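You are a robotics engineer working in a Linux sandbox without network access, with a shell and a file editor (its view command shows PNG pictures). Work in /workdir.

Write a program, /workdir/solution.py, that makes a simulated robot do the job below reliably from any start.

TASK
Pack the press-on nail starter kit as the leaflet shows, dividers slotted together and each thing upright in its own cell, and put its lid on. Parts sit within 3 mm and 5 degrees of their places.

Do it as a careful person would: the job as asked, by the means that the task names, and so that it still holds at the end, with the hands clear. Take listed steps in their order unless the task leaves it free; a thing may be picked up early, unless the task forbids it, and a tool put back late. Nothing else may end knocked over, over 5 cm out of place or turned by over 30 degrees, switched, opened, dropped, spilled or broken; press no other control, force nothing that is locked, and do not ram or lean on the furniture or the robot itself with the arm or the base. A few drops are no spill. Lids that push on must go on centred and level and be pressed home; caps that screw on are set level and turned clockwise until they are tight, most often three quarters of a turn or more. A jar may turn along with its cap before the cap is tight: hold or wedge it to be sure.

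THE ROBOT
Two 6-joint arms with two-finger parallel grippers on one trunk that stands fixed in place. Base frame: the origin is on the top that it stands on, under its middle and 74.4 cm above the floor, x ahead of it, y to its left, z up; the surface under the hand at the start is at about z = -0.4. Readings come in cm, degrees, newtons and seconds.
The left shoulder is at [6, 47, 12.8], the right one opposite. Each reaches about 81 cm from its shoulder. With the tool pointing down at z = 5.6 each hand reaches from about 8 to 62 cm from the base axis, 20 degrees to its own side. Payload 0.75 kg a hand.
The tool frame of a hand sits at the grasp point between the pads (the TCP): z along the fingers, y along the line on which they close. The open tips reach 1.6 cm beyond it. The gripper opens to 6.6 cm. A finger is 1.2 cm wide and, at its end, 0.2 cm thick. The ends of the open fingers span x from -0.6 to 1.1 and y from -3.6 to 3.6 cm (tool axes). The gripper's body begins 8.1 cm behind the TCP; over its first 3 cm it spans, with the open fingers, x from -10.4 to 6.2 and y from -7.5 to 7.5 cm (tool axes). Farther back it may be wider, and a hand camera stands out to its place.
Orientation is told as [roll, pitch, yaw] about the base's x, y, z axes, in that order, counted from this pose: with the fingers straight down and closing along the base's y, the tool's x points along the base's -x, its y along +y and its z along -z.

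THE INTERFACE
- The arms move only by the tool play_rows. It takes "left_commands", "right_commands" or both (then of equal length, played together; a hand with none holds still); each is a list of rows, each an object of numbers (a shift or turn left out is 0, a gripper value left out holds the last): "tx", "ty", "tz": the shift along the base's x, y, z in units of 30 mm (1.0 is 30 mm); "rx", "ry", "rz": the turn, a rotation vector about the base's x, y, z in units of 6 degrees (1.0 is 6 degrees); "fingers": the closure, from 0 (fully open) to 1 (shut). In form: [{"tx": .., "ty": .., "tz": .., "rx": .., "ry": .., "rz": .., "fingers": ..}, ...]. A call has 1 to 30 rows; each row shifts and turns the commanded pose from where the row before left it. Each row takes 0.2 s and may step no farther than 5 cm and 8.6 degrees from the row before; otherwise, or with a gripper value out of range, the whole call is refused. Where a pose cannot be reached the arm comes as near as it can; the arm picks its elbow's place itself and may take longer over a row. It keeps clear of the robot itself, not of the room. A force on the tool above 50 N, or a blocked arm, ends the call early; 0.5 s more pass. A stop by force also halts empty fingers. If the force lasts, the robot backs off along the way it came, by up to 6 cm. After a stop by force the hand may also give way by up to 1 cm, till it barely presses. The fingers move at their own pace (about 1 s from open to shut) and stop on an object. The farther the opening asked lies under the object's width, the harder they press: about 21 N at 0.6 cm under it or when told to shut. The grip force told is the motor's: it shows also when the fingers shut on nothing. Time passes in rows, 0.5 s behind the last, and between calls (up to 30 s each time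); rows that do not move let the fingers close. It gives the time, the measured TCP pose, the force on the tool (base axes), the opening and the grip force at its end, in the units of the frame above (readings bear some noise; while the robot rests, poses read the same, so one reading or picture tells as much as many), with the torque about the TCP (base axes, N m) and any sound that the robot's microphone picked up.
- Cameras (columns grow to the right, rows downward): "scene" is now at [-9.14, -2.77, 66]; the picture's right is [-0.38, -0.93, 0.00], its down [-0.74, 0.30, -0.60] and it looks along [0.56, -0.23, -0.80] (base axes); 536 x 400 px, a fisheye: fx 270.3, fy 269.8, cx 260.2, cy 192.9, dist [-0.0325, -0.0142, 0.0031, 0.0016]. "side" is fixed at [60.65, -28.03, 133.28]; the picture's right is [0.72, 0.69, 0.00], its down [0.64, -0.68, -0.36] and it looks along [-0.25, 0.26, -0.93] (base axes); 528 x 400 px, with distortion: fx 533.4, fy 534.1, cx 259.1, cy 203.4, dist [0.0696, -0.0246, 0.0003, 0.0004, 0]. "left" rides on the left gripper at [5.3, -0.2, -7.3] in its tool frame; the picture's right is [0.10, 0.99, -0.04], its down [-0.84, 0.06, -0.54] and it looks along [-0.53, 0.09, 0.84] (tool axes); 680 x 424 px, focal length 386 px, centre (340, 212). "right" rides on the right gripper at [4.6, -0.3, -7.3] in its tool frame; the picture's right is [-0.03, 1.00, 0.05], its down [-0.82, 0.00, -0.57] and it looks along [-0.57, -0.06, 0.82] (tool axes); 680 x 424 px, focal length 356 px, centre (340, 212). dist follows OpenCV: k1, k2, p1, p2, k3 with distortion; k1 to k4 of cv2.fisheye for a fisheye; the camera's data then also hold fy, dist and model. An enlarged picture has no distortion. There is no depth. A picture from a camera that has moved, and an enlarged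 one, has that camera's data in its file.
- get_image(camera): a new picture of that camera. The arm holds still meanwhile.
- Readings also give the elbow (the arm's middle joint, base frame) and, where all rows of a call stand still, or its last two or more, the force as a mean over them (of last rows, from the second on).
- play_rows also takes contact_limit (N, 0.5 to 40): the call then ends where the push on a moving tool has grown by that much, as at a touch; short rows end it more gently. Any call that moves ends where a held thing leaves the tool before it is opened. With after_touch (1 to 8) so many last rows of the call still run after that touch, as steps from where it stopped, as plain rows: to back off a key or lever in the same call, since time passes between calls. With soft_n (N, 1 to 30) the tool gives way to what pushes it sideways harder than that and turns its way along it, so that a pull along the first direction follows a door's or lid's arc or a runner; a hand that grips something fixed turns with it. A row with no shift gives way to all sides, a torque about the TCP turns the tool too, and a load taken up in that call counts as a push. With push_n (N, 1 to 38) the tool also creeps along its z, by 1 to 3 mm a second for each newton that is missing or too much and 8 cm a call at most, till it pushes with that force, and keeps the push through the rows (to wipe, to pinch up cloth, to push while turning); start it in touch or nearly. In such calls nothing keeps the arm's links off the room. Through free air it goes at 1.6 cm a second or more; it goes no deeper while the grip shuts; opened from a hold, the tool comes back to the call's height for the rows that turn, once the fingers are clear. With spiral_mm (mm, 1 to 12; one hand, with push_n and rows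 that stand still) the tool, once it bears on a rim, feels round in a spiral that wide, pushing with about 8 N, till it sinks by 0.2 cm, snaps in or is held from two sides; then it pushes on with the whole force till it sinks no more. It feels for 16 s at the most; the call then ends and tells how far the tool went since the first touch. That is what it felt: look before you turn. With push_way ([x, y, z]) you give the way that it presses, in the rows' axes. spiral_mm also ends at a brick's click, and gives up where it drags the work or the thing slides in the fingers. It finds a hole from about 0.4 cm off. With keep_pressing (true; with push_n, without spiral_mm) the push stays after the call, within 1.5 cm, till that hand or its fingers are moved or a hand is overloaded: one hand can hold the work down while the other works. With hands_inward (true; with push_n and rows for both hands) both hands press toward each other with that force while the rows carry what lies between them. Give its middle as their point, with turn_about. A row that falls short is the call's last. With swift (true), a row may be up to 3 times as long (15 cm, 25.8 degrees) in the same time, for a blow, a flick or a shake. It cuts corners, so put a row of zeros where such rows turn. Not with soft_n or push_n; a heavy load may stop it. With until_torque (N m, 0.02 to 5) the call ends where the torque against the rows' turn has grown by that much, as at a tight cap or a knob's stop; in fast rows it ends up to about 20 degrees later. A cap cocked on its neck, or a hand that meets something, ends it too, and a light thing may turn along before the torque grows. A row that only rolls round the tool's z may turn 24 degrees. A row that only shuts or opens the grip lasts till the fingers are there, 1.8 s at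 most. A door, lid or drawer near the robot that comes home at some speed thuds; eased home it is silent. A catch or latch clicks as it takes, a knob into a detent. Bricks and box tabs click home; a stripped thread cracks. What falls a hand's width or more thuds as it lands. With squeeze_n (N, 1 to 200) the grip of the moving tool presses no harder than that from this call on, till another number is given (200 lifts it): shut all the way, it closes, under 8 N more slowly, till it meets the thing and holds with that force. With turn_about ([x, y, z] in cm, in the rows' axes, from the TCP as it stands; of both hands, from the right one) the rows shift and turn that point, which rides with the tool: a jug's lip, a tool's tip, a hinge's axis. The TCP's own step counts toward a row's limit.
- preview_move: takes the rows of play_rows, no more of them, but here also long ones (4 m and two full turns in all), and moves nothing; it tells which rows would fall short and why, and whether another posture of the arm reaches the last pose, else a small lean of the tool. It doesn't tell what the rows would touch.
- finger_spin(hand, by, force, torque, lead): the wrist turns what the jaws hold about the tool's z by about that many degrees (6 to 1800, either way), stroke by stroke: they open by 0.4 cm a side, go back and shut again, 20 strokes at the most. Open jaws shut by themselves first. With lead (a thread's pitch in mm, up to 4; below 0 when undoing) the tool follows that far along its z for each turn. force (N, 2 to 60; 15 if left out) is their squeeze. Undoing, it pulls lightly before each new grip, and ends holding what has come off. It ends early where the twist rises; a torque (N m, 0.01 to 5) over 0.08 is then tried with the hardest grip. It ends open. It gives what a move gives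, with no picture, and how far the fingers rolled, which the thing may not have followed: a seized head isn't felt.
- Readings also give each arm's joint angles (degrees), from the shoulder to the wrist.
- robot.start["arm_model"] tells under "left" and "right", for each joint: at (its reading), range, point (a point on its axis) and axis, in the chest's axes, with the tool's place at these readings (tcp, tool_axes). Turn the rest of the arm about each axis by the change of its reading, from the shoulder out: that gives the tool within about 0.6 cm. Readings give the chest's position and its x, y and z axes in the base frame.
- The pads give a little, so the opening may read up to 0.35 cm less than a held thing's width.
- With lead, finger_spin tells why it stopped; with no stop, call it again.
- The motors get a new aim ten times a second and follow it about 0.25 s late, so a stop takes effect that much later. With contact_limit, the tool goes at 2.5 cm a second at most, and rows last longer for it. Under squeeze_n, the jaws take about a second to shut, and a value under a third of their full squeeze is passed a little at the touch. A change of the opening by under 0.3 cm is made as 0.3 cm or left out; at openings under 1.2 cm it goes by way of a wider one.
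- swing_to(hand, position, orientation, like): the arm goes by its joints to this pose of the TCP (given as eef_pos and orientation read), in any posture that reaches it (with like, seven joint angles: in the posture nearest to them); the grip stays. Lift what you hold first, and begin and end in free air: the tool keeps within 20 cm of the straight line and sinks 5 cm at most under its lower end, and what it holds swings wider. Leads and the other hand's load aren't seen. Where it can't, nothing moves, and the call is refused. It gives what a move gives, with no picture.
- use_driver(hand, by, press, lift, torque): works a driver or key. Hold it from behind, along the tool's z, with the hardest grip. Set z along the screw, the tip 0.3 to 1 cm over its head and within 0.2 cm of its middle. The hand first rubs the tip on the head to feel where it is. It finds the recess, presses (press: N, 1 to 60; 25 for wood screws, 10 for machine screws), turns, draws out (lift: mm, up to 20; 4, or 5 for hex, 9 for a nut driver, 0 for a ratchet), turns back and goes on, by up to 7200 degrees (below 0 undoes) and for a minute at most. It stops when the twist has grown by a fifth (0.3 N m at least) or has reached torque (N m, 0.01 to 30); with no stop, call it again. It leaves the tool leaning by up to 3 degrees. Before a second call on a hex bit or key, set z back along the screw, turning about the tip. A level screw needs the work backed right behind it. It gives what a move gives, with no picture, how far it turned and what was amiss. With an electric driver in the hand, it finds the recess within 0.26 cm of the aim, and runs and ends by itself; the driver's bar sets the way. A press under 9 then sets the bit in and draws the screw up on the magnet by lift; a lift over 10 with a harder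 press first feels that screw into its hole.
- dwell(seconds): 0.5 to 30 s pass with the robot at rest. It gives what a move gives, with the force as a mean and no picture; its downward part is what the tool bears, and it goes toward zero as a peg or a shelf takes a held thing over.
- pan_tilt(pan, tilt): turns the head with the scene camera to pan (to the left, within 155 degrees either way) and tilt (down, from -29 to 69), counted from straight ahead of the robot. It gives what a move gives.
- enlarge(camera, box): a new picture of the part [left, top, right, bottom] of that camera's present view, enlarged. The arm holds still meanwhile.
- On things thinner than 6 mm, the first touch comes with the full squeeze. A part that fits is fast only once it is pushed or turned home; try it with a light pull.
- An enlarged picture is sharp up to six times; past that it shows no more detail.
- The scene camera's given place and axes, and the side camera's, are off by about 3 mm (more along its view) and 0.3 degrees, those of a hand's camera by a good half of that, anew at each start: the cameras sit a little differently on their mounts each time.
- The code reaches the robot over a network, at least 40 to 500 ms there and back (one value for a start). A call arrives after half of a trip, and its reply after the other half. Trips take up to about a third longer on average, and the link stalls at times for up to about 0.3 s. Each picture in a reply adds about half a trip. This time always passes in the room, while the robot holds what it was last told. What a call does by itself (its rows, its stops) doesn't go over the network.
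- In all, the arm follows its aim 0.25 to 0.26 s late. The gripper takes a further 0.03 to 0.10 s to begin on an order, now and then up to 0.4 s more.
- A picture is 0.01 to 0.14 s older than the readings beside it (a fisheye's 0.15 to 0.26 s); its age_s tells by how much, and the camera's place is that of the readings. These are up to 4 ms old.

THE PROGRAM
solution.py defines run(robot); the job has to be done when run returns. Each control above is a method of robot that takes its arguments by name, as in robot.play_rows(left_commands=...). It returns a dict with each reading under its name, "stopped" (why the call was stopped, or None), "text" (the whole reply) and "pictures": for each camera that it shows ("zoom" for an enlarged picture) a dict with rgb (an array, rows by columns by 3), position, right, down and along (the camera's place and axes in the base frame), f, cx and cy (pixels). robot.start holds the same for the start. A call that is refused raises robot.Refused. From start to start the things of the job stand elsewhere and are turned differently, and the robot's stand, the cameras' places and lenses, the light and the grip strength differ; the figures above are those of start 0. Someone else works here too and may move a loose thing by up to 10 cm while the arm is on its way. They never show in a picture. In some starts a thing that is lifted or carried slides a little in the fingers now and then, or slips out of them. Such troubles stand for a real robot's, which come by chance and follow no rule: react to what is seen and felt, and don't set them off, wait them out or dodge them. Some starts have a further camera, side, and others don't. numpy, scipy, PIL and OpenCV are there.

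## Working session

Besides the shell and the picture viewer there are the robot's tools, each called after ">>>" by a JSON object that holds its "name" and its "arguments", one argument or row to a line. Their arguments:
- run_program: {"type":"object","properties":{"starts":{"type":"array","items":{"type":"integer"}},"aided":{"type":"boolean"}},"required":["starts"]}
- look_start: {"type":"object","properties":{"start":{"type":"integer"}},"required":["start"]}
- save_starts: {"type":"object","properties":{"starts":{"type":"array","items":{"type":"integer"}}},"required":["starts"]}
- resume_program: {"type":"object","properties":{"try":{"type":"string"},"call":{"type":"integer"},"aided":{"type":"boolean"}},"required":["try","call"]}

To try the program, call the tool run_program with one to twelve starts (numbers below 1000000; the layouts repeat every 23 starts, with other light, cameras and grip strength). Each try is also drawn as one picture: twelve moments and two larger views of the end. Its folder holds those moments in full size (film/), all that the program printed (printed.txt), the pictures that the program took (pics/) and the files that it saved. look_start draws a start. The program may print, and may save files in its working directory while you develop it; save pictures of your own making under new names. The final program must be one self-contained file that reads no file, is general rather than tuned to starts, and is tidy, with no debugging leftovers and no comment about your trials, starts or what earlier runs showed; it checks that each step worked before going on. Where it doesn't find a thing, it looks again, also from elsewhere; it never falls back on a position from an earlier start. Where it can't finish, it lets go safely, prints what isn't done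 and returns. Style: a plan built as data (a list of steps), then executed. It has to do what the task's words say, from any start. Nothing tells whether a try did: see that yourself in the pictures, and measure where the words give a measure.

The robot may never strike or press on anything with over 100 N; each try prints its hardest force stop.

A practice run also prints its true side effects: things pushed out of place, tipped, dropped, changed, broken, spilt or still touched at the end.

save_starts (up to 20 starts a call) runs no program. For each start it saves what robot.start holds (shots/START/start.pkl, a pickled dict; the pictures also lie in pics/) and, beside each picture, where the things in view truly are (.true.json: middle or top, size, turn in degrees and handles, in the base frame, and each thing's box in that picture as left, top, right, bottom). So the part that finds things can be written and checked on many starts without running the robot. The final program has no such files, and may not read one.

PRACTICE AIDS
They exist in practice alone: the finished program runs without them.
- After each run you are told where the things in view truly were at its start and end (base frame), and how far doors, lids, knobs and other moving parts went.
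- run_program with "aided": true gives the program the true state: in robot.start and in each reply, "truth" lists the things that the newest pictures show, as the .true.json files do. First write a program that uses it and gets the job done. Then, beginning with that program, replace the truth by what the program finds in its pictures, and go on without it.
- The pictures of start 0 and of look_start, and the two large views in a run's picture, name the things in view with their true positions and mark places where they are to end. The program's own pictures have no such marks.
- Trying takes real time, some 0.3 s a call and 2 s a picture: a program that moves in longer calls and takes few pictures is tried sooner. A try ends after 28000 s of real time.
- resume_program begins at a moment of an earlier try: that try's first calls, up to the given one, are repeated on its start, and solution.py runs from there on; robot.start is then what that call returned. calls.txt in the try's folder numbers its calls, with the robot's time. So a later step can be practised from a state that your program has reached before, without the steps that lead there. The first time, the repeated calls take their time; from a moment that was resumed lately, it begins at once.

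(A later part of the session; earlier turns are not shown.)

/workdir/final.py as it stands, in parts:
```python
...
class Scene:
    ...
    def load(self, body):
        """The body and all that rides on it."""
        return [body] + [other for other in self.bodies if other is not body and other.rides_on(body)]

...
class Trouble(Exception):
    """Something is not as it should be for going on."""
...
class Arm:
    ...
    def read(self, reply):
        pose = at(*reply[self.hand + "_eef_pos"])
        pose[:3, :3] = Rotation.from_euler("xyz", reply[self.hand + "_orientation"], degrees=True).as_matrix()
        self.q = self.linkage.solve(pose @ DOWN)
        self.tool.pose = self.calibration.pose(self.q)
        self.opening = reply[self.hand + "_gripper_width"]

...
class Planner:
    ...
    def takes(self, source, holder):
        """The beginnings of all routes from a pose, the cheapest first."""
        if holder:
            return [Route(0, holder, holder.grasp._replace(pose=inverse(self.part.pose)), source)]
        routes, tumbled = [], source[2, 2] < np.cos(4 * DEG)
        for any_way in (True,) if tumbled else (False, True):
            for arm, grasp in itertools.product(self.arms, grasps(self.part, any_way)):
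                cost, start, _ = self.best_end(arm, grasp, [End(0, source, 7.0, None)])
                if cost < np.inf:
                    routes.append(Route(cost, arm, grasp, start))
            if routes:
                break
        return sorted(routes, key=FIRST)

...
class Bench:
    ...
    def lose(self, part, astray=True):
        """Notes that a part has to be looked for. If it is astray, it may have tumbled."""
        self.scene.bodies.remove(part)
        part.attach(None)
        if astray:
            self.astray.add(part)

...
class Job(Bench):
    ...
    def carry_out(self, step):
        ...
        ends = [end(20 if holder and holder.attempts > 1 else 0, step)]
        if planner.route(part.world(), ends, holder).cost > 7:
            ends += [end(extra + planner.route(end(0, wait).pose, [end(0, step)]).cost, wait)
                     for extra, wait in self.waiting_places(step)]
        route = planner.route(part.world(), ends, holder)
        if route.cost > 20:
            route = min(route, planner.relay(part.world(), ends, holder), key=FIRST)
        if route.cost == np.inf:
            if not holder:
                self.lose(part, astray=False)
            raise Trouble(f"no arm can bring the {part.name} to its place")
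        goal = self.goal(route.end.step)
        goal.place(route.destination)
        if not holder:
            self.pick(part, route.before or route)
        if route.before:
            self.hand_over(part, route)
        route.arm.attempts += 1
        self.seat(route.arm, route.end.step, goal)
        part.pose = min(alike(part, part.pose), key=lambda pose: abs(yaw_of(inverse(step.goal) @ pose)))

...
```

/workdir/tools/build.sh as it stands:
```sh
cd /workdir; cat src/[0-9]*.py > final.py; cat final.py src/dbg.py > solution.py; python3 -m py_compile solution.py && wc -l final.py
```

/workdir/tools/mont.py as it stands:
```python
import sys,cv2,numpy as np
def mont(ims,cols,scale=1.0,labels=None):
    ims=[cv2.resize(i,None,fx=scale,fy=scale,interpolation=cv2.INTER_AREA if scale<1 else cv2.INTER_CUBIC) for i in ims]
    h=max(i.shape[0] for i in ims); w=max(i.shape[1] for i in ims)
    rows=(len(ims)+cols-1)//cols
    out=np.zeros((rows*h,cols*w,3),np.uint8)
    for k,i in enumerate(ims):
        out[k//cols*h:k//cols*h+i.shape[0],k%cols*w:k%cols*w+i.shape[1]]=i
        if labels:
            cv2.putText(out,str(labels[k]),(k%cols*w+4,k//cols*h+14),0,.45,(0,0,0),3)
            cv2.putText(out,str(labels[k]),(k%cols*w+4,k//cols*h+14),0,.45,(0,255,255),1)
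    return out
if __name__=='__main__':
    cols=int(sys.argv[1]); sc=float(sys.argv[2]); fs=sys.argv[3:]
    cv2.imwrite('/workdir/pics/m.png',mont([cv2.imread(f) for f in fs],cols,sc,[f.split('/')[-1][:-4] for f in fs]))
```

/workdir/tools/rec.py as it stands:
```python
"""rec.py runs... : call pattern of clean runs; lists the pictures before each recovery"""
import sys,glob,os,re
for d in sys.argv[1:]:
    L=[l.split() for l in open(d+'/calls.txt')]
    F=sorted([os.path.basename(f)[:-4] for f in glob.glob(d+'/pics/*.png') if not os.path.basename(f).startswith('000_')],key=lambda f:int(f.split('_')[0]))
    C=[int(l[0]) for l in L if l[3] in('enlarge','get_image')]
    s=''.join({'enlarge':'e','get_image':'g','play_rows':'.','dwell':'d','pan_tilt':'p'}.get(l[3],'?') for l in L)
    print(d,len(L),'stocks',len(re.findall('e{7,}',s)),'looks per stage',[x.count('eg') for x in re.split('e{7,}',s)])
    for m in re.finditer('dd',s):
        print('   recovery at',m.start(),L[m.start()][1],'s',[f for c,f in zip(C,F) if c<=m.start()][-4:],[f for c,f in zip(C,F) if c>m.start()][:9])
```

```bash
cd /workdir && sed -n 1,45p runs/034_start162/trace.txt | cut -c1-200; grep -n "TROUBLE\|STOCK" runs/034_start162/trace.txt | cut -c1-250
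```

```text
11 SURVEY [] [67.63 13.92  2.13]
15  look [7 11 3|-4 1 5] lid 82/82 p73 upp 75/79 p60  col[47, 58]
18  look  lid 77/80 p70 upp 79/75  col[47, 56]
21  look  lid 80/81 p69 upp 82/80 p62  col[47, 60]
24  look  box 57/66 p54  col[66, 72]
27  look  box 61/68 p58  col[64, 72]
32  look [1 -1 4|1 -2 -2] top 64/77 p56 rem 60/66 p49 gli -/84 p64  col[-1, 67]
35  look [1 0 1|0 0 0] top -/76 p53 rem 69/67 p44 gli 79/85 p64  col[66, 66]
38  look  top -/75 p54 rem 62/65 p48 gli 43/84 p64  col[29, 67]
41  look [0 -1 -2|0 0 0] box 55/70 p58  col[47, 73]
44  look  box 61/70 p57  col[46, 69]
53 DIV 78(192) 88(44) 87(44) 84(57)
53 STOCK missing [] moved []
61 DIV 77(192) 88(44) 87(44) 83(57)
61 STOCK missing [] moved []
69 DIV 78(192) 88(44) 87(44) 83(57)
69 STOCK missing [] moved []
69 STEP oil
69 pick left 11.71 tilt 60 (67 15 yaw -60 bend 41) (34 -0 yaw -10 bend 80)
72  look  oil 52/54 p38  col[46, 54]
77   grip 1.44
80  look  oil 40/43 
84  look  box -/71 p59 oil 54/- rel[0.4 -0.1 73.8|-0.3 -0.4 0.0]
88  look  box 79/70 p59 oil 41/- rel[0.3 0.4 52.3|-0.1 0.2 -0.0]
94  look  box -/63 p51 oil -/- rel[-0.4 0.6 2.5|-0.2 0.0 -0.0]
95   letgo
100  look [2 1 0|0 0 0] box[2 -7 0|0 0 1] 68/67 p52 oil[0 2 0|0 0 0] 39/54 rel[-1.7 0.2 0.1|0.0 -0.0 -0.0] col[58, 50]
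100 STEP oil
100 pick right 0.39 tilt 12 (34 -0 yaw 6 bend 54) (34 -1 yaw 6 bend 55)
105  look  box 42/69 p57 oil 57/36 rel[-2.0 0.2 0.1|0.0 0.0 -0.0] col[80, 53]
114   grip 1.44
117  look  oil 35/63 
120  look  box 51/68 p56 oil 49/22 rel[-1.1 1.0 65.0|0.4 -0.0 -0.0]
124  look  box 43/68 p56 oil 41/32 rel[-0.5 -0.8 52.8|-0.1 0.1 -0.0]
128  look  box 38/67 p54 oil 39/- rel[-0.1 -0.7 4.1|-0.1 0.1 -0.0]
130   letgo
135  look  box 43/68 p56 oil 54/59 rel[0.1 0.9 0.0|0.0 0.0 -0.0] col[79, 59]
135 STEP buffer block
135 pick left 2.63 tilt 24 (47 18 yaw -21 bend 86) (33 -5 yaw -9 bend 45)
139  look  buf 87/77 p65  col[56, 87]
144   grip 2.62
147  look  buf[-1 0 1|0 2 0] 75/91 
150  look  box 40/65 p51 buf 76/- rel[-0.8 2.1 79.9|0.5 -0.3 -0.1]
154 TROUBLE the hand camera does not show the box
154  look  box 12/65 p52 buf 70/- rel[0.8 1.4 55.3|0.4 -0.3 0.2]
13:53 STOCK missing [] moved []
15:61 STOCK missing [] moved []
17:69 STOCK missing [] moved []
44:154 TROUBLE the hand camera does not show the box
47:165 STOCK missing [] moved [('buffer block', [24.8, 45.1, 25.6], 0.9)] oil[0 1 0|0 0 0]p0 buf[-480 -174 233|-25 -2 9]p0
137:442 STOCK missing [] moved [] oil[0 1 0|0 0 0]p0 buf[1 -1 0|0 0 -1]p0 lot[1 2 0|0 0 0]p0 bas[0 1 0|0 0 0]p0 top[0 2 0|0 0 0]p0 rem[-1 0 0|0 0 0]p0 gli[1 0 0|0 0 0]p0
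148:480 STOCK missing [] moved [] upp[0 0 -1|0 0 0]p0
170:557 STOCK missing [] moved [] red[0 0 0|0 0 0]p0 blu[0 1 0|0 0 0]p0
185:617 STOCK missing [] moved [] lid[1 0 0|0 0 0]p0
```

```bash
cd /workdir && python3 - <<'EOF'
p='src/50_job.py'; s=open(p).read()
old='''            if not holder:
                self.lose(part, astray=False)
            raise Trouble(f"no arm'''
new='''            if not holder:
                # It may have been seen wrongly, so it is looked for afresh.
                self.astray.discard(part)
                self.lose(part, astray=False)
            raise Trouble(f"no arm'''
assert old in s
s=s.replace(old,new); open(p,'w').write(s)
p='src/45_plan.py'; s=open(p).read()
old='''        """The beginnings of all routes from a pose, the cheapest first."""'''
new='''        """The beginnings of all routes from a pose, the cheapest first. Unusual grasps are a last resort."""'''
assert old in s
s=s.replace(old,new); open(p,'w').write(s)
EOF
sh tools/build.sh; diff final_032.py final.py; awk 'length>120' final.py | wc -l; python3 -m pyflakes final.py 2>&1 | head; cp final.py solution.py; cp final.py final_035.py; grep -n "open(\|pickle\|truth\|print(" solution.py; sed -n 1,30p solution.py
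```

```text
2139 final.py
1393c1393
<         """The beginnings of all routes from a pose, the cheapest first."""
---
>         """The beginnings of all routes from a pose, the cheapest first. Unusual grasps are a last resort."""
1396,1400c1396,1403
<         routes = []
<         for arm, grasp in itertools.product(self.arms, grasps(self.part, source[2, 2] < np.cos(4 * DEG))):
<             cost, start, _ = self.best_end(arm, grasp, [End(0, source, 7.0, None)])
<             if cost < np.inf:
<                 routes.append(Route(cost, arm, grasp, start))
---
>         routes, tumbled = [], source[2, 2] < np.cos(4 * DEG)
>         for any_way in (True,) if tumbled else (False, True):
>             for arm, grasp in itertools.product(self.arms, grasps(self.part, any_way)):
>                 cost, start, _ = self.best_end(arm, grasp, [End(0, source, 7.0, None)])
>                 if cost < np.inf:
>                     routes.append(Route(cost, arm, grasp, start))
>             if routes:
>                 break
1647,1648c1650,1652
<         scene, last_seen = self.scene, part.pose
<         least = (1.4 if part.kind is SHORT_DIVIDER else 0.8) * PRESENT
---
>         scene, last_seen, faint = self.scene, part.pose, part.kind is SHORT_DIVIDER
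>         # A faint divider may show little but its top edge, which leaves its place along that edge in doubt.
>         shifts = (0, -0.8, 0.8, -1.6, 1.6) if faint else (0,)
1651c1655
<             guess, hand = Body(part.pose, part.shape), self.peer(part.middle(), 0)
---
>             guess, hand, found = Body(part.pose, part.shape), self.peer(part.middle(), 0), []
1653,1654c1657,1661
<             fit(scene, [(view, part), (hand, part)], {part: self.looseness(part)}, (12, 8, 5, 3))
<             if min(presence(scene, view, part), presence(scene, hand, part)) > least:
---
>             for part.pose in [part.pose @ at(shift) for shift in shifts]:
>                 fit(scene, [(view, part), (hand, part)], {part: self.looseness(part)}, (12, 8, 5, 3))
>                 found.append((min(presence(scene, view, part), presence(scene, hand, part)), part.pose))
>             shown, part.pose = max(found, key=FIRST)
>             if shown > (1.4 if faint else 0.8) * PRESENT:
2038a2046,2049
>             if not holder:
>                 # It may have been seen wrongly, so it is looked for afresh.
>                 self.astray.discard(part)
>                 self.lose(part, astray=False)
0
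python3.13: No module named pyflakes
2137:        print(f"Stopped because {trouble}. Not packed: {', '.join(undone)}.")
"""Packs the press-on nail starter kit.

Every part has a shape model whose edges are fitted to the pictures of the head
and hand cameras. The same fits calibrate the arms, whose readings are off by
millimetres and degrees. Lengths are in cm, angles in radians, poses are 4x4.
"""
import contextlib
import copy
import itertools
from collections import namedtuple
from operator import itemgetter

import cv2
import numpy as np
from scipy import ndimage
from scipy.linalg import block_diag
from scipy.optimize import linear_sum_assignment
from scipy.spatial import ConvexHull
from scipy.spatial.transform import Rotation

DEG = np.pi / 180
UP = np.array([0.0, 0.0, 1.0])
FIRST = itemgetter(0)


# ---------------------------------------------------------------- geometry

def twist(d):
    """The pose given by a shift d[:3] and a rotation vector d[3:]."""
    pose = np.eye(4)
```

>>> {"name": "run_program", "arguments": {
  "starts": [170,171,172,173,174,175,176,177,178,179]
}}

```text
start 170: the program ran to its end; ended at 848 s after 616 calls; force stops 0; side effects: none; picture: runs/035_start170/film.png
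truly, at the start (base frame, cm): starter kit box middle [29.6, -2.6, 2.4], turned -106.0 degrees; long divider middle [21.3, 25.4, 1.4], turned 77.0 degrees; short divider middle [24.7, 20.3, 1.4], turned 77.0 degrees; upper tier middle [26.3, -27.3, 1.4], turned -95.0 degrees; short divider middle [31.5, 30.3, 1.4], turned -103.0 degrees; short divider middle [29.0, 19.3, 1.4], turned 77.0 degrees; bow lid middle [13.7, -24.9, 1.7], turned 84.0 degrees; mini glue bottle middle [40.4, 13.7, 2.5], turned -103.0 degrees; mini oil bottle middle [35.3, 26.4, 2.5], turned -94.0 degrees; mini buffer block middle [34.3, 14.0, 2.5], turned 94.0 degrees; mini lotion bottle middle [44.4, 31.4, 2.5], turned -103.0 degrees; base coat bottle middle [37.5, 20.2, 2.5], turned 107.0 degrees; top coat bottle middle [38.1, 32.8, 2.5], turned -103.0 degrees; mini remover bottle middle [43.1, 25.5, 2.5], turned -103.0 degrees; glitter vial middle [49.8, 21.1, 1.9], turned -106.0 degrees; nail case middle [13.7, 6.5, 0.8], turned -102.0 degrees
truly, at the end (base frame, cm): starter kit box middle [29.3, -2.7, 2.4], turned -108.0 degrees; long divider middle [29.3, -2.7, 1.2], turned 72.0 degrees; upper tier middle [29.3, -2.7, 6.5], turned -108.0 degrees; short divider middle [30.6, 1.5, 1.2], turned 162.0 degrees; short divider middle [29.3, -2.7, 1.2], turned -17.0 degrees; bow lid middle [29.4, -2.8, 8.1], turned -108.0 degrees; mini glue bottle middle [33.5, 2.9, 2.3], turned -120.0 degrees; mini oil bottle middle [32.0, -1.2, 2.3], turned -111.0 degrees; mini buffer block middle [30.8, -5.3, 2.3], turned 74.0 degrees; mini lotion bottle middle [29.4, -9.6, 2.3], turned -179.0 degrees; base coat bottle middle [29.3, 4.2, 2.3], turned 45.0 degrees; top coat bottle middle [28.0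, 0.1, 2.3], turned -104.0 degrees; mini remover bottle middle [26.7, -4.2, 2.3], turned -117.0 degrees; glitter vial middle [25.2, -8.2, 2.3], turned -109.0 degrees; nail case middle [30.6, 1.2, 6.7], turned -108.0 degrees; nail case middle [28.0, -6.7, 6.7], turned -108.0 degrees

start 171: the program crashed; ended at 512 s after 423 calls; force stops 0; side effects: none; picture: runs/035_start171/film.png
truly, at the start (base frame, cm): starter kit box middle [32.8, 3.3, 2.5], turned -85.0 degrees; long divider middle [20.5, 27.0, 1.4], turned 90.0 degrees; short divider middle [25.0, 22.7, 1.4], turned 89.0 degrees; upper tier middle [25.8, -21.0, 1.4], turned -92.0 degrees; short divider middle [29.5, 34.2, 1.4], turned -90.0 degrees; short divider middle [30.9, 22.9, 1.4], turned 94.0 degrees; bow lid middle [39.4, -20.6, 1.8], turned -88.0 degrees; mini glue bottle middle [42.1, 19.7, 2.5], turned -90.0 degrees; mini oil bottle middle [35.5, 32.0, 2.5], turned -90.0 degrees; mini buffer block middle [34.4, 20.1, 2.5], turned -35.0 degrees; mini lotion bottle middle [42.1, 38.2, 2.5], turned -90.0 degrees; base coat bottle middle [40.3, 26.1, 2.5], turned -27.0 degrees; top coat bottle middle [35.5, 38.2, 2.5], turned -90.0 degrees; mini remover bottle middle [35.7, 26.5, 2.5], turned -28.0 degrees; glitter vial middle [51.9, 27.6, 1.9], turned -105.0 degrees; nail case middle [17.9, -2.2, 0.8], turned 90.0 degrees
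truly, at the end (base frame, cm): starter kit box middle [33.0, 2.9, 2.5], turned -86.0 degrees; long divider middle [33.0, 2.9, 1.2], turned 94.0 degrees; short divider middle [33.4, -1.5, 1.2], turned 4.0 degrees; upper tier middle [25.8, -21.0, 1.4], turned -92.0 degrees; short divider middle [32.7, 7.3, 1.2], turned -176.0 degrees; short divider middle [33.0, 2.9, 1.2], turned 4.0 degrees; bow lid middle [39.4, -20.6, 1.8], turned -88.0 degrees; mini glue bottle middle [34.8, 9.7, 2.3], turned -86.0 degrees; mini oil bottle middle [35.1, 5.2, 2.3], turned -87.0 degrees; mini buffer block middle [35.3, 0.8, 2.3], turned 4.0 degrees; mini lotion bottle middle [35.7, -3.4, 2.3], turned -160.0 degrees; base coat bottle middle [30.5, 9.4, 2.3], turned -68.0 degrees; top coat bottle middle [30.7, 5.0, 2.3], turned -85.0 degrees; mini remover bottle middle [34.9, 22.9, 1.4], turned 37.0 degrees; glitter vial middle [51.9, 27.6, 1.9], turned -105.0 degrees; nail case middle [17.9, -2.2, 0.8], turned 90.0 degrees
Traceback (most recent call last):
  File "solution.py", line 2133, in run
    job.complete(plan[0])
    ~~~~~~~~~~~~^^^^^^^^^
  File "solution.py", line 2111, in complete
    self.persist(self.achieve, step, within)
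    ~~~~~~~~~~~~^^^^^^^^^^^^^^^^^^^^^^^^^^^^
  File "solution.py", line 2096, in persist
    self.take_stock()
    ~~~~~~~~~~~~~~~^^
  File "solution.py", line 1743, in take_stock
    self.hunt(view, part)
    ~~~~~~~~~^^^^^^^^^^^^
  File "solution.py", line 1692, in hunt
    sightings, guessed, tried = Sightings(scene, part, panorama, earlier), [part.pose], []
                                ~~~~~~~~~^^^^^^^^^^^^^^^^^^^^^^^^^^^^^^^^
  File "solution.py", line 917, in __init__
    unchanged = np.clip(1.5 - norm(seen - tone(earlier.rgb)) / 0.07, 0, 1) * earlier.clear
                                   ~~~~~^~~~~~~~~~~~~~~~~~~
ValueError: operands could not be broadcast together with shapes (847,1251,3) (846,1251,3)

start 172: the program ran to its end; ended at 929 s after 716 calls; force stops 0; side effects: none; picture: runs/035_start172/film.png
truly, at the start (base frame, cm): starter kit box middle [31.9, -3.1, 2.7], turned -79.0 degrees; long divider middle [15.3, 15.1, 1.6], turned 104.0 degrees; short divider middle [21.0, 13.1, 1.6], turned 104.0 degrees; upper tier middle [44.9, -27.5, 1.7], turned 102.0 degrees; short divider middle [22.1, 23.9, 1.6], turned -76.0 degrees; short divider middle [23.1, 14.7, 1.6], turned 117.0 degrees; bow lid middle [33.9, -29.4, 2.0], turned 102.0 degrees; mini glue bottle middle [37.2, 13.2, 2.7], turned -76.0 degrees; mini oil bottle middle [35.0, 17.9, 2.7], turned -18.0 degrees; mini buffer block middle [29.3, 22.6, 2.7], turned -173.0 degrees; mini lotion bottle middle [33.0, 30.4, 2.7], turned -76.0 degrees; base coat bottle middle [47.8, 26.3, 2.2], turned 140.0 degrees; top coat bottle middle [26.9, 29.0, 2.7], turned -76.0 degrees; mini remover bottle middle [34.9, 24.5, 2.7], turned -38.0 degrees; glitter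 vial middle [30.9, 13.8, 2.7], turned 131.0 degrees; nail case middle [22.2, -13.7, 1.1], turned 114.0 degrees
truly, at the end (base frame, cm): starter kit box middle [39.3, -3.0, 2.7], turned -76.0 degrees; long divider middle [39.3, -3.0, 1.5], turned 104.0 degrees; short divider middle [40.3, -7.2, 1.5], turned 13.0 degrees; upper tier middle [39.3, -3.0, 6.7], turned 104.0 degrees; short divider middle [38.3, 1.1, 1.5], turned -166.0 degrees; short divider middle [39.3, -3.0, 1.5], turned -166.0 degrees; bow lid middle [39.3, -2.9, 8.3], turned 104.0 degrees; mini glue bottle middle [39.9, 3.6, 2.5], turned -153.0 degrees; mini oil bottle middle [40.8, -0.5, 2.5], turned -33.0 degrees; mini buffer block middle [41.7, -4.6, 2.5], turned -166.0 degrees; mini lotion bottle middle [42.8, -8.7, 2.5], turned -152.0 degrees; base coat bottle middle [35.9, 2.7, 2.5], turned 79.0 degrees; top coat bottle middle [36.8, -1.5, 2.5], turned -17.0 degrees; mini remover bottle middle [37.6, -5.6, 2.5], turned 51.0 degrees; glitter vial middle [38.7, -9.8, 2.5], turned -140.0 degrees; nail case middle [38.2, 1.2, 6.9], turned -76.0 degrees

start 173: the program ran to its end; ended at 1031 s after 785 calls; force stops 0; side effects: none; picture: runs/035_start173/film.png
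truly, at the start (base frame, cm): starter kit box middle [34.3, 2.7, 2.6], turned -62.0 degrees; long divider middle [19.0, 24.7, 1.6], turned 101.0 degrees; short divider middle [24.5, 22.6, 1.6], turned -103.0 degrees; upper tier middle [46.4, -23.7, 1.5], turned 104.0 degrees; short divider middle [26.5, 33.3, 1.6], turned -79.0 degrees; short divider middle [27.6, 22.5, 1.6], turned 56.0 degrees; bow lid middle [35.1, -25.6, 1.9], turned 104.0 degrees; mini glue bottle middle [41.3, 21.5, 2.7], turned -79.0 degrees; mini oil bottle middle [52.1, 35.0, 2.1], turned -88.0 degrees; mini buffer block middle [37.3, 25.9, 2.7], turned -91.0 degrees; mini lotion bottle middle [38.0, 39.4, 2.7], turned -79.0 degrees; base coat bottle middle [34.2, 21.1, 2.7], turned -56.0 degrees; top coat bottle middle [31.6, 38.2, 2.7], turned -79.0 degrees; mini remover bottle middle [39.1, 33.5, 2.7], turned -79.0 degrees; glitter vial middle [32.6, 27.9, 2.7], turned 112.0 degrees; nail case middle [22.6, -2.4, 1.0], turned -88.0 degrees
truly, at the end (base frame, cm): starter kit box middle [34.8, 2.6, 2.6], turned -62.0 degrees; long divider middle [34.8, 2.6, 1.4], turned -62.0 degrees; short divider middle [36.8, -1.2, 1.4], turned -152.0 degrees; upper tier middle [34.7, 2.5, 6.7], turned 118.0 degrees; short divider middle [32.8, 6.4, 1.4], turned -152.0 degrees; short divider middle [34.8, 2.6, 1.4], turned 28.0 degrees; bow lid middle [34.7, 2.6, 8.4], turned 118.0 degrees; mini glue bottle middle [33.7, 9.4, 2.5], turned -52.0 degrees; mini oil bottle middle [35.7, 5.5, 2.5], turned -135.0 degrees; mini buffer block middle [37.6, 1.6, 2.5], turned -62.0 degrees; mini lotion bottle middle [29.9, 7.3, 2.5], turned -97.0 degrees; base coat bottle middle [39.7, -2.2, 2.5],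 turned -76.0 degrees; top coat bottle middle [31.9, 3.5, 2.5], turned -68.0 degrees; mini remover bottle middle [33.9, -0.3, 2.5], turned -22.0 degrees; glitter vial middle [35.9, -4.2, 2.5], turned -175.0 degrees; nail case middle [32.8, 6.4, 6.9], turned -62.0 degrees

start 174: the program ran to its end; ended at 1172 s after 724 calls; force stops 0; side effects: none; picture: runs/035_start174/film.png
truly, at the start (base frame, cm): starter kit box middle [38.7, 1.1, 2.8], turned -93.0 degrees; long divider middle [28.7, 25.3, 1.7], turned 81.0 degrees; short divider middle [32.6, 20.2, 1.7], turned 81.0 degrees; upper tier middle [25.7, -25.5, 1.7], turned -89.0 degrees; short divider middle [39.1, 31.2, 1.7], turned -99.0 degrees; short divider middle [37.2, 19.4, 1.7], turned 81.0 degrees; bow lid middle [40.5, -25.3, 2.1], turned -94.0 degrees; mini glue bottle middle [49.6, 14.3, 2.9], turned -99.0 degrees; mini oil bottle middle [42.2, 26.8, 2.9], turned -107.0 degrees; mini buffer block middle [42.0, 15.7, 2.9], turned -70.0 degrees; mini lotion bottle middle [52.6, 33.2, 2.9], turned -99.0 degrees; base coat bottle middle [45.1, 21.7, 2.9], turned 122.0 degrees; top coat bottle middle [45.9, 34.2, 2.9], turned -99.0 degrees; mini remover bottle middle [63.6, 24.0, 2.3], turned -71.0 degrees; glitter vial middle [49.3, 18.9, 2.9], turned -77.0 degrees; nail case middle [25.1, 6.5, 1.1], turned -101.0 degrees
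truly, at the end (base frame, cm): starter kit box middle [39.0, 1.3, 2.8], turned -93.0 degrees; long divider middle [39.0, 1.3, 1.5], turned 87.0 degrees; short divider middle [38.8, -3.2, 1.5], turned 177.0 degrees; upper tier middle [39.1, 1.3, 7.1], turned -93.0 degrees; short divider middle [39.2, 5.8, 1.5], turned 177.0 degrees; short divider middle [39.0, 1.3, 1.5], turned -3.0 degrees; bow lid middle [39.2, 1.3, 8.8], turned 87.0 degrees; mini glue bottle middle [41.7, 8.0, 2.7], turned -102.0 degrees; mini oil bottle middle [41.4, 3.4, 2.7], turned -126.0 degrees; mini buffer block middle [41.1, -1.1, 2.7], turned -93.0 degrees; mini lotion bottle middle [41.0, -5.7, 2.7], turned 169.0 degrees; base coat bottle middle [37.0, 8.4, 2.7], turned 119.0 degrees; top coat bottle middle [36.9, 3.7, 2.7], turned -102.0 degrees; mini remover bottle middle [36.7, -0.9, 2.7], turned -58.0 degrees; glitter vial middle [36.4, -5.5, 2.7], turned -64.0 degrees; nail case middle [39.2, 5.8, 7.3], turned -93.0 degrees

start 175: the program ran to its end; ended at 720 s after 595 calls; force stops 0; side effects: none; picture: runs/035_start175/film.png
truly, at the start (base frame, cm): starter kit box middle [31.1, -1.2, 2.3], turned -108.0 degrees; long divider middle [19.7, 23.1, 1.3], turned 89.0 degrees; short divider middle [23.2, 19.4, 1.3], turned 87.0 degrees; upper tier middle [37.1, -24.1, 1.3], turned 84.0 degrees; short divider middle [29.0, 30.2, 1.3], turned -91.0 degrees; short divider middle [28.3, 19.2, 1.3], turned -129.0 degrees; bow lid middle [24.1, -25.0, 1.7], turned 89.0 degrees; mini glue bottle middle [41.3, 15.3, 2.4], turned -91.0 degrees; mini oil bottle middle [35.0, 27.8, 2.4], turned -91.0 degrees; mini buffer block middle [35.6, 17.1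, 2.4], turned 89.0 degrees; mini lotion bottle middle [56.4, 25.1, 1.8], turned -97.0 degrees; base coat bottle middle [42.2, 22.2, 2.4], turned 117.0 degrees; top coat bottle middle [35.1, 34.0, 2.4], turned -91.0 degrees; mini remover bottle middle [40.3, 26.5, 2.4], turned 78.0 degrees; glitter vial middle [35.6, 22.1, 2.4], turned 105.0 degrees; nail case middle [17.2, -4.8, 0.6], turned -88.0 degrees
truly, at the end (base frame, cm): starter kit box middle [31.6, -1.5, 2.3], turned -108.0 degrees; long divider middle [31.6, -1.5, 1.1], turned 72.0 degrees; short divider middle [30.2, -5.8, 1.1], turned -18.0 degrees; upper tier middle [31.6, -1.5, 6.5], turned 72.0 degrees; short divider middle [33.0, 2.7, 1.1], turned 162.0 degrees; short divider middle [31.6, -1.5, 1.1], turned 162.0 degrees; bow lid middle [31.6, -1.4, 8.2], turned -108.0 degrees; mini glue bottle middle [35.8, 4.2, 2.2], turned -20.0 degrees; mini oil bottle middle [34.4, -0.1, 2.2], turned -126.0 degrees; mini buffer block middle [32.9, -4.2, 2.2], turned 72.0 degrees; mini lotion bottle middle [31.6, -8.6, 2.2], turned -145.0 degrees; base coat bottle middle [31.7, 5.6, 2.2], turned 100.0 degrees; top coat bottle middle [30.3, 1.2, 2.2], turned -94.0 degrees; mini remover bottle middle [28.9, -3.0, 2.2], turned 62.0 degrees; glitter vial middle [27.4, -7.0, 2.2], turned 161.0 degrees; nail case middle [33.0, 2.7, 6.7], turned -108.0 degrees

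start 176: the program ran to its end; ended at 916 s after 742 calls; force stops 0; side effects: none; picture: runs/035_start176/film.png
truly, at the start (base frame, cm): starter kit box middle [33.9, -5.4, 3.0], turned -104.0 degrees; long divider middle [25.6, 21.2, 1.9], turned 79.0 degrees; short divider middle [30.3, 15.8, 1.9], turned 78.0 degrees; upper tier middle [23.2, -26.6, 1.9], turned 88.0 degrees; short divider middle [36.1, 26.7, 1.9], turned -101.0 degrees; short divider middle [35.1, 14.6, 1.9], turned 72.0 degrees; bow lid middle [35.8, -30.2, 2.3], turned -98.0 degrees; mini glue bottle middle [45.9, 9.6, 3.1], turned -101.0 degrees; mini oil bottle middle [41.8, 23.3, 3.1], turned -101.0 degrees; mini buffer block middle [39.4, 12.0, 3.1], turned -20.0 degrees; mini lotion bottle middle [49.5, 28.2, 3.1], turned -101.0 degrees; base coat bottle middle [48.3, 15.4, 3.1], turned 14.0 degrees; top coat bottle middle [43.0, 29.5, 3.1], turned -101.0 degrees; mini remover bottle middle [49.1, 22.1, 3.1], turned -74.0 degrees; glitter vial middle [39.3, 17.3, 3.1], turned -151.0 degrees; nail case middle [16.0, -5.8, 1.3], turned -97.0 degrees
truly, at the end (base frame, cm): starter kit box middle [34.3, -5.7, 3.0], turned -104.0 degrees; long divider middle [34.3, -5.7, 1.7], turned 76.0 degrees; upper tier middle [34.3, -5.7, 7.3], turned 75.0 degrees; short divider middle [35.5, -1.3, 1.7], turned 166.0 degrees; short divider middle [34.3, -5.7, 1.7], turned -14.0 degrees; bow lid middle [34.4, -5.7, 9.0], turned 75.0 degrees; mini glue bottle middle [38.2, 0.4, 2.9], turned -87.0 degrees; mini oil bottle middle [37.2, -4.1, 2.9], turned -146.0 degrees; mini buffer block middle [36.0, -8.5, 2.9], turned -14.0 degrees; mini lotion bottle middle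 [34.9, -12.8, 2.9], turned -177.0 degrees; base coat bottle middle [33.9, 1.5, 2.9], turned 30.0 degrees; top coat bottle middle [32.8, -3.0, 2.9], turned -115.0 degrees; mini remover bottle middle [31.6, -7.3, 2.9], turned -73.0 degrees; glitter vial middle [30.3, -11.7, 2.9], turned -121.0 degrees; nail case middle [35.4, -1.3, 7.5], turned -105.0 degrees; nail case middle [33.2, -9.9, 7.5], turned -105.0 degrees

start 177: the program ran to its end; ended at 981 s after 730 calls; force stops 0; side effects: none; picture: runs/035_start177/film.png
truly, at the start (base frame, cm): starter kit box middle [38.0, -13.8, 3.2], turned -81.0 degrees; long divider middle [27.8, 12.6, 2.1], turned 82.0 degrees; short divider middle [31.4, 7.0, 2.1], turned 86.0 degrees; upper tier middle [44.3, -38.4, 2.1], turned 91.0 degrees; short divider middle [36.8, 18.1, 2.1], turned -94.0 degrees; short divider middle [35.7, 7.8, 2.1], turned -58.0 degrees; bow lid middle [30.0, -38.2, 2.4], turned 87.0 degrees; mini glue bottle middle [48.2, 2.7, 3.2], turned -94.0 degrees; mini oil bottle middle [58.0, 11.4, 2.6], turned -87.0 degrees; mini buffer block middle [43.1, 2.7, 3.2], turned -37.0 degrees; mini lotion bottle middle [49.6, 21.1, 3.2], turned -94.0 degrees; base coat bottle middle [38.9, 8.2, 3.2], turned -127.0 degrees; top coat bottle middle [43.1, 21.6, 3.2], turned -94.0 degrees; mini remover bottle middle [49.1, 14.9, 3.2], turned -94.0 degrees; glitter vial middle [47.8, 8.1, 3.2], turned -47.0 degrees; nail case middle [22.5, -18.9, 1.5], turned 88.0 degrees
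truly, at the end (base frame, cm): starter kit box middle [38.3, -13.5, 3.2], turned -81.0 degrees; long divider middle [38.4, -13.5, 1.9], turned -81.0 degrees; short divider middle [39.0, -17.8, 1.9], turned 9.0 degrees; upper tier middle [38.4, -13.5, 7.3], turned 99.0 degrees; short divider middle [37.7, -9.1, 1.9], turned -171.0 degrees; short divider middle [38.4, -13.5, 1.9], turned 9.0 degrees; bow lid middle [38.4, -13.4, 9.0], turned 99.0 degrees; mini glue bottle middle [39.4, -6.7, 3.0], turned -87.0 degrees; mini oil bottle middle [40.3, -11.0, 3.0], turned -94.0 degrees; mini buffer block middle [40.9, -15.3, 3.0], turned -82.0 degrees; mini lotion bottle middle [41.6, -19.8, 3.0], turned -135.0 degrees; base coat bottle middle [35.2, -7.3, 3.0], turned -58.0 degrees; top coat bottle middle [35.8, -11.7, 3.0], turned -41.0 degrees; mini remover bottle middle [36.6, -16.0, 3.0], turned -100.0 degrees; glitter vial middle [37.2, -20.4, 3.0], turned 45.0 degrees; nail case middle [37.8, -9.0, 7.5], turned -81.0 degrees

start 178: the program ran to its end; ended at 989 s after 676 calls; force stops 0; side effects: none; picture: runs/035_start178/film.png
truly, at the start (base frame, cm): starter kit box middle [29.5, 1.0, 2.9], turned -81.0 degrees; long divider middle [16.4, 20.1, 1.8], turned 106.0 degrees; short divider middle [19.3, 17.7, 1.8], turned 104.0 degrees; upper tier middle [44.0, -23.7, 1.8], turned -82.0 degrees; short divider middle [22.4, 28.9, 1.8], turned -77.0 degrees; short divider middle [24.3, 17.1, 1.8], turned 145.0 degrees; bow lid middle [31.5, -25.8, 2.2], turned 103.0 degrees; mini glue bottle middle [37.9, 17.6, 2.9], turned -77.0 degrees; mini oil bottle middle [28.2, 27.6, 2.9], turned -70.0 degrees; mini buffer block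 middle [29.5, 17.7, 2.9], turned 118.0 degrees; mini lotion bottle middle [33.8, 35.5, 2.9], turned -77.0 degrees; base coat bottle middle [26.8, 22.2, 2.9], turned 35.0 degrees; top coat bottle middle [27.4, 34.1, 2.9], turned -77.0 degrees; mini remover bottle middle [45.9, 28.4, 2.3], turned 161.0 degrees; glitter vial middle [36.3, 29.1, 2.9], turned -48.0 degrees; nail case middle [21.5, -9.8, 1.2], turned 102.0 degrees
truly, at the end (base frame, cm): starter kit box middle [29.9, 0.8, 2.9], turned -82.0 degrees; long divider middle [29.9, 0.8, 1.6], turned 98.0 degrees; short divider middle [30.6, -3.6, 1.6], turned -172.0 degrees; upper tier middle [29.9, 0.8, 7.0], turned -82.0 degrees; short divider middle [29.4, 5.1, 1.6], turned -172.0 degrees; short divider middle [30.0, 0.7, 1.6], turned -172.0 degrees; bow lid middle [30.0, 0.8, 8.7], turned 98.0 degrees; mini glue bottle middle [31.2, 7.7, 2.7], turned -69.0 degrees; mini oil bottle middle [31.9, 3.2, 2.7], turned -57.0 degrees; mini buffer block middle [32.4, -1.1, 2.7], turned 98.0 degrees; mini lotion bottle middle [33.1, -5.5, 2.7], turned -130.0 degrees; base coat bottle middle [26.8, 7.0, 2.7], turned -2.0 degrees; top coat bottle middle [27.5, 2.7, 2.7], turned -86.0 degrees; mini remover bottle middle [28.2, -1.7, 2.7], turned 154.0 degrees; glitter vial middle [28.6, -6.1, 2.7], turned -11.0 degrees; nail case middle [29.3, 5.1, 7.2], turned -82.0 degrees

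start 179: the program ran to its end; ended at 1048 s after 733 calls; force stops 0; side effects: none; picture: runs/035_start179/film.png
truly, at the start (base frame, cm): starter kit box middle [34.1, -5.0, 2.3], turned -90.0 degrees; long divider middle [17.9, 17.6, 1.2], turned -85.0 degrees; short divider middle [22.9, 13.5, 1.2], turned 95.0 degrees; upper tier middle [40.1, -30.1, 1.2], turned 93.0 degrees; short divider middle [26.6, 25.8, 1.2], turned -85.0 degrees; short divider middle [28.5, 14.8, 1.2], turned 100.0 degrees; bow lid middle [27.4, -30.7, 1.6], turned 92.0 degrees; mini glue bottle middle [40.9, 11.8, 2.4], turned -85.0 degrees; mini oil bottle middle [33.1, 24.0, 2.4], turned -85.0 degrees; mini buffer block middle [34.6, 17.6, 2.4], turned 161.0 degrees; mini lotion bottle middle [39.3, 30.9, 2.4], turned -85.0 degrees; base coat bottle middle [33.3, 10.4, 2.4], turned -160.0 degrees; top coat bottle middle [32.6, 30.4, 2.4], turned -85.0 degrees; mini remover bottle middle [51.9, 24.0, 1.8], turned -97.0 degrees; glitter vial middle [41.2, 21.0, 2.4], turned -118.0 degrees; nail case middle [18.3, -0.6, 0.5], turned 95.0 degrees
truly, at the end (base frame, cm): starter kit box middle [34.4, -5.3, 2.3], turned -91.0 degrees; long divider middle [34.4, -5.3, 1.0], turned -91.0 degrees; short divider middle [34.4, -9.9, 1.0], turned -1.0 degrees; upper tier middle [34.4, -5.3, 6.6], turned 89.0 degrees; short divider middle [34.6, -0.8, 1.0], turned 179.0 degrees; short divider middle [34.5, -5.4, 1.0], turned 179.0 degrees; bow lid middle [34.5, -5.3, 8.3], turned 89.0 degrees; mini glue bottle middle [37.0, 1.5, 2.2], turned -86.0 degrees; mini oil bottle middle [36.8, -3.1, 2.2], turned -116.0 degrees; mini buffer block middle [36.7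, -7.6, 2.2], turned 179.0 degrees; mini lotion bottle middle [36.6, -12.1, 2.2], turned -175.0 degrees; base coat bottle middle [32.4, 1.7, 2.2], turned 19.0 degrees; top coat bottle middle [32.3, -3.0, 2.2], turned -99.0 degrees; mini remover bottle middle [32.1, -7.5, 2.2], turned -85.0 degrees; glitter vial middle [32.0, -12.2, 2.2], turned -88.0 degrees; nail case middle [34.5, -0.8, 6.8], turned -91.0 degrees
```

```bash
cd /workdir && python3 tools/rec.py runs/035_*; cat runs/035_*/printed.txt | grep -v "^ \|^Trace" | head; sed -n 396,425p runs/035_start171/calls.txt | tr '\n' ';'; python3 - <<'EOF'
import pickle,numpy as np
L=pickle.load(open('/workdir/runs/033_start162/log.pkl','rb'))
P=[(n,p) for n,k,r in L[2:] for c,p in r.get('pictures',{}).items() if c in('scene','zoom')]
A=np.array([np.r_[p['position'],p['right'],p['down'],p['along']] for n,p in P])
print(); print(len(A),P[0][0]); print(np.ptp(A,axis=0)); print(np.abs(A[1:].mean(0)-A[0]).round(5))
EOF
ls runs/035_start171/pics | grep png | sort -n | tail -16 | tr '\n' ' '
```

```text
runs/035_start170 616 stocks 8 looks per stage [0, 10, 6, 21, 48, 5, 12, 5, 0]
runs/035_start171 423 stocks 5 looks per stage [0, 10, 6, 21, 38, 0]
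runs/035_start172 716 stocks 11 looks per stage [0, 4, 10, 6, 1, 28, 53, 3, 3, 12, 5, 0]
   recovery at 24 49.8 s ['024_zoom', '025_right', '027_zoom', '028_right'] ['033_zoom', '034_zoom', '035_zoom', '037_zoom', '038_zoom', '039_zoom', '040_zoom', '041_right', '044_zoom']
   recovery at 122 175.3 s ['138_zoom', '139_zoom', '142_zoom', '143_left'] ['148_zoom', '149_zoom', '150_zoom', '151_zoom', '152_zoom', '153_zoom', '154_zoom', '155_zoom', '158_left']
   recovery at 575 745.2 s ['619_zoom', '620_right', '622_zoom', '623_right'] ['627_zoom', '628_zoom', '629_zoom', '630_zoom', '631_zoom', '632_zoom', '633_zoom', '634_zoom', '636_zoom']
runs/035_start173 785 stocks 9 looks per stage [0, 6, 5, 6, 30, 66, 5, 12, 5, 0]
   recovery at 32 67.3 s ['032_right', '033_left', '037_zoom', '038_left'] ['043_zoom', '044_zoom', '045_zoom', '046_zoom', '047_zoom', '048_zoom', '049_zoom', '050_left', '053_zoom']
runs/035_start174 724 stocks 8 looks per stage [0, 10, 6, 26, 66, 5, 12, 5, 0]
runs/035_start175 595 stocks 8 looks per stage [0, 10, 6, 21, 48, 5, 12, 5, 0]
runs/035_start176 742 stocks 9 looks per stage [0, 10, 6, 28, 59, 6, 5, 12, 5, 0]
runs/035_start177 730 stocks 8 looks per stage [0, 10, 6, 31, 63, 5, 12, 5, 0]
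runs/035_start178 676 stocks 9 looks per stage [0, 10, 6, 21, 48, 10, 13, 6, 5, 0]
   recovery at 580 833.0 s ['616_zoom', '617_right', '625_zoom', '626_right'] ['635_zoom', '636_zoom', '637_zoom', '638_zoom', '639_zoom', '640_zoom', '641_zoom', '642_zoom', '644_left']
runs/035_start179 733 stocks 8 looks per stage [0, 10, 6, 28, 65, 5, 12, 5, 0]
ValueError: operands could not be broadcast together with shapes (847,1251,3) (846,1251,3) 
396 484.5 s enlarge;397 484.7 s get_image;398 488.0 s play_rows;399 488.1 s enlarge;400 488.2 s get_image;401 489.8 s play_rows;402 491.2 s play_rows;403 492.6 s play_rows;404 494.0 s play_rows;405 494.8 s play_rows;406 497.2 s play_rows;407 497.3 s enlarge;408 497.5 s get_image;409 500.8 s play_rows;410 501.9 s dwell;411 502.9 s play_rows;412 504.5 s play_rows;413 508.1 s play_rows;414 509.7 s play_rows;415 510.8 s dwell;416 510.9 s enlarge;417 511.1 s enlarge;418 511.2 s enlarge;419 511.4 s enlarge;420 511.5 s enlarge;421 511.6 s enlarge;422 511.8 s enlarge;423 512.4 s enlarge;
193 get_image
[0.e+00 0.e+00 0.e+00 1.e-04 0.e+00 0.e+00 1.e-04 1.e-04 1.e-04 1.e-04
 0.e+00 1.e-04]
[0.e+00 0.e+00 0.e+00 0.e+00 0.e+00 0.e+00 0.e+00 8.e-05 1.e-04 1.e-04
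 0.e+00 0.e+00]
427_zoom.png 428_left.png 435_zoom.png 436_left.png 438_zoom.png 439_left.png 446_zoom.png 447_left.png 456_zoom.png 457_zoom.png 458_zoom.png 459_zoom.png 460_zoom.png 461_zoom.png 462_zoom.png 463_zoom.png 
```

```bash
cd /workdir && cd runs/035_start171/pics && python3 ../../../tools/mont.py 3 0.7 438_zoom.png 439_left.png 446_zoom.png 447_left.png 459_zoom.png 462_zoom.png; cd /workdir; tail -5 tools/mont.py
```

```text
            cv2.putText(out,str(labels[k]),(k%cols*w+4,k//cols*h+14),0,.45,(0,255,255),1)
    return out
if __name__=='__main__':
    cols=int(sys.argv[1]); sc=float(sys.argv[2]); fs=sys.argv[3:]
    cv2.imwrite('/workdir/pics/m.png',mont([cv2.imread(f) for f in fs],cols,sc,[f.split('/')[-1][:-4] for f in fs]))
```

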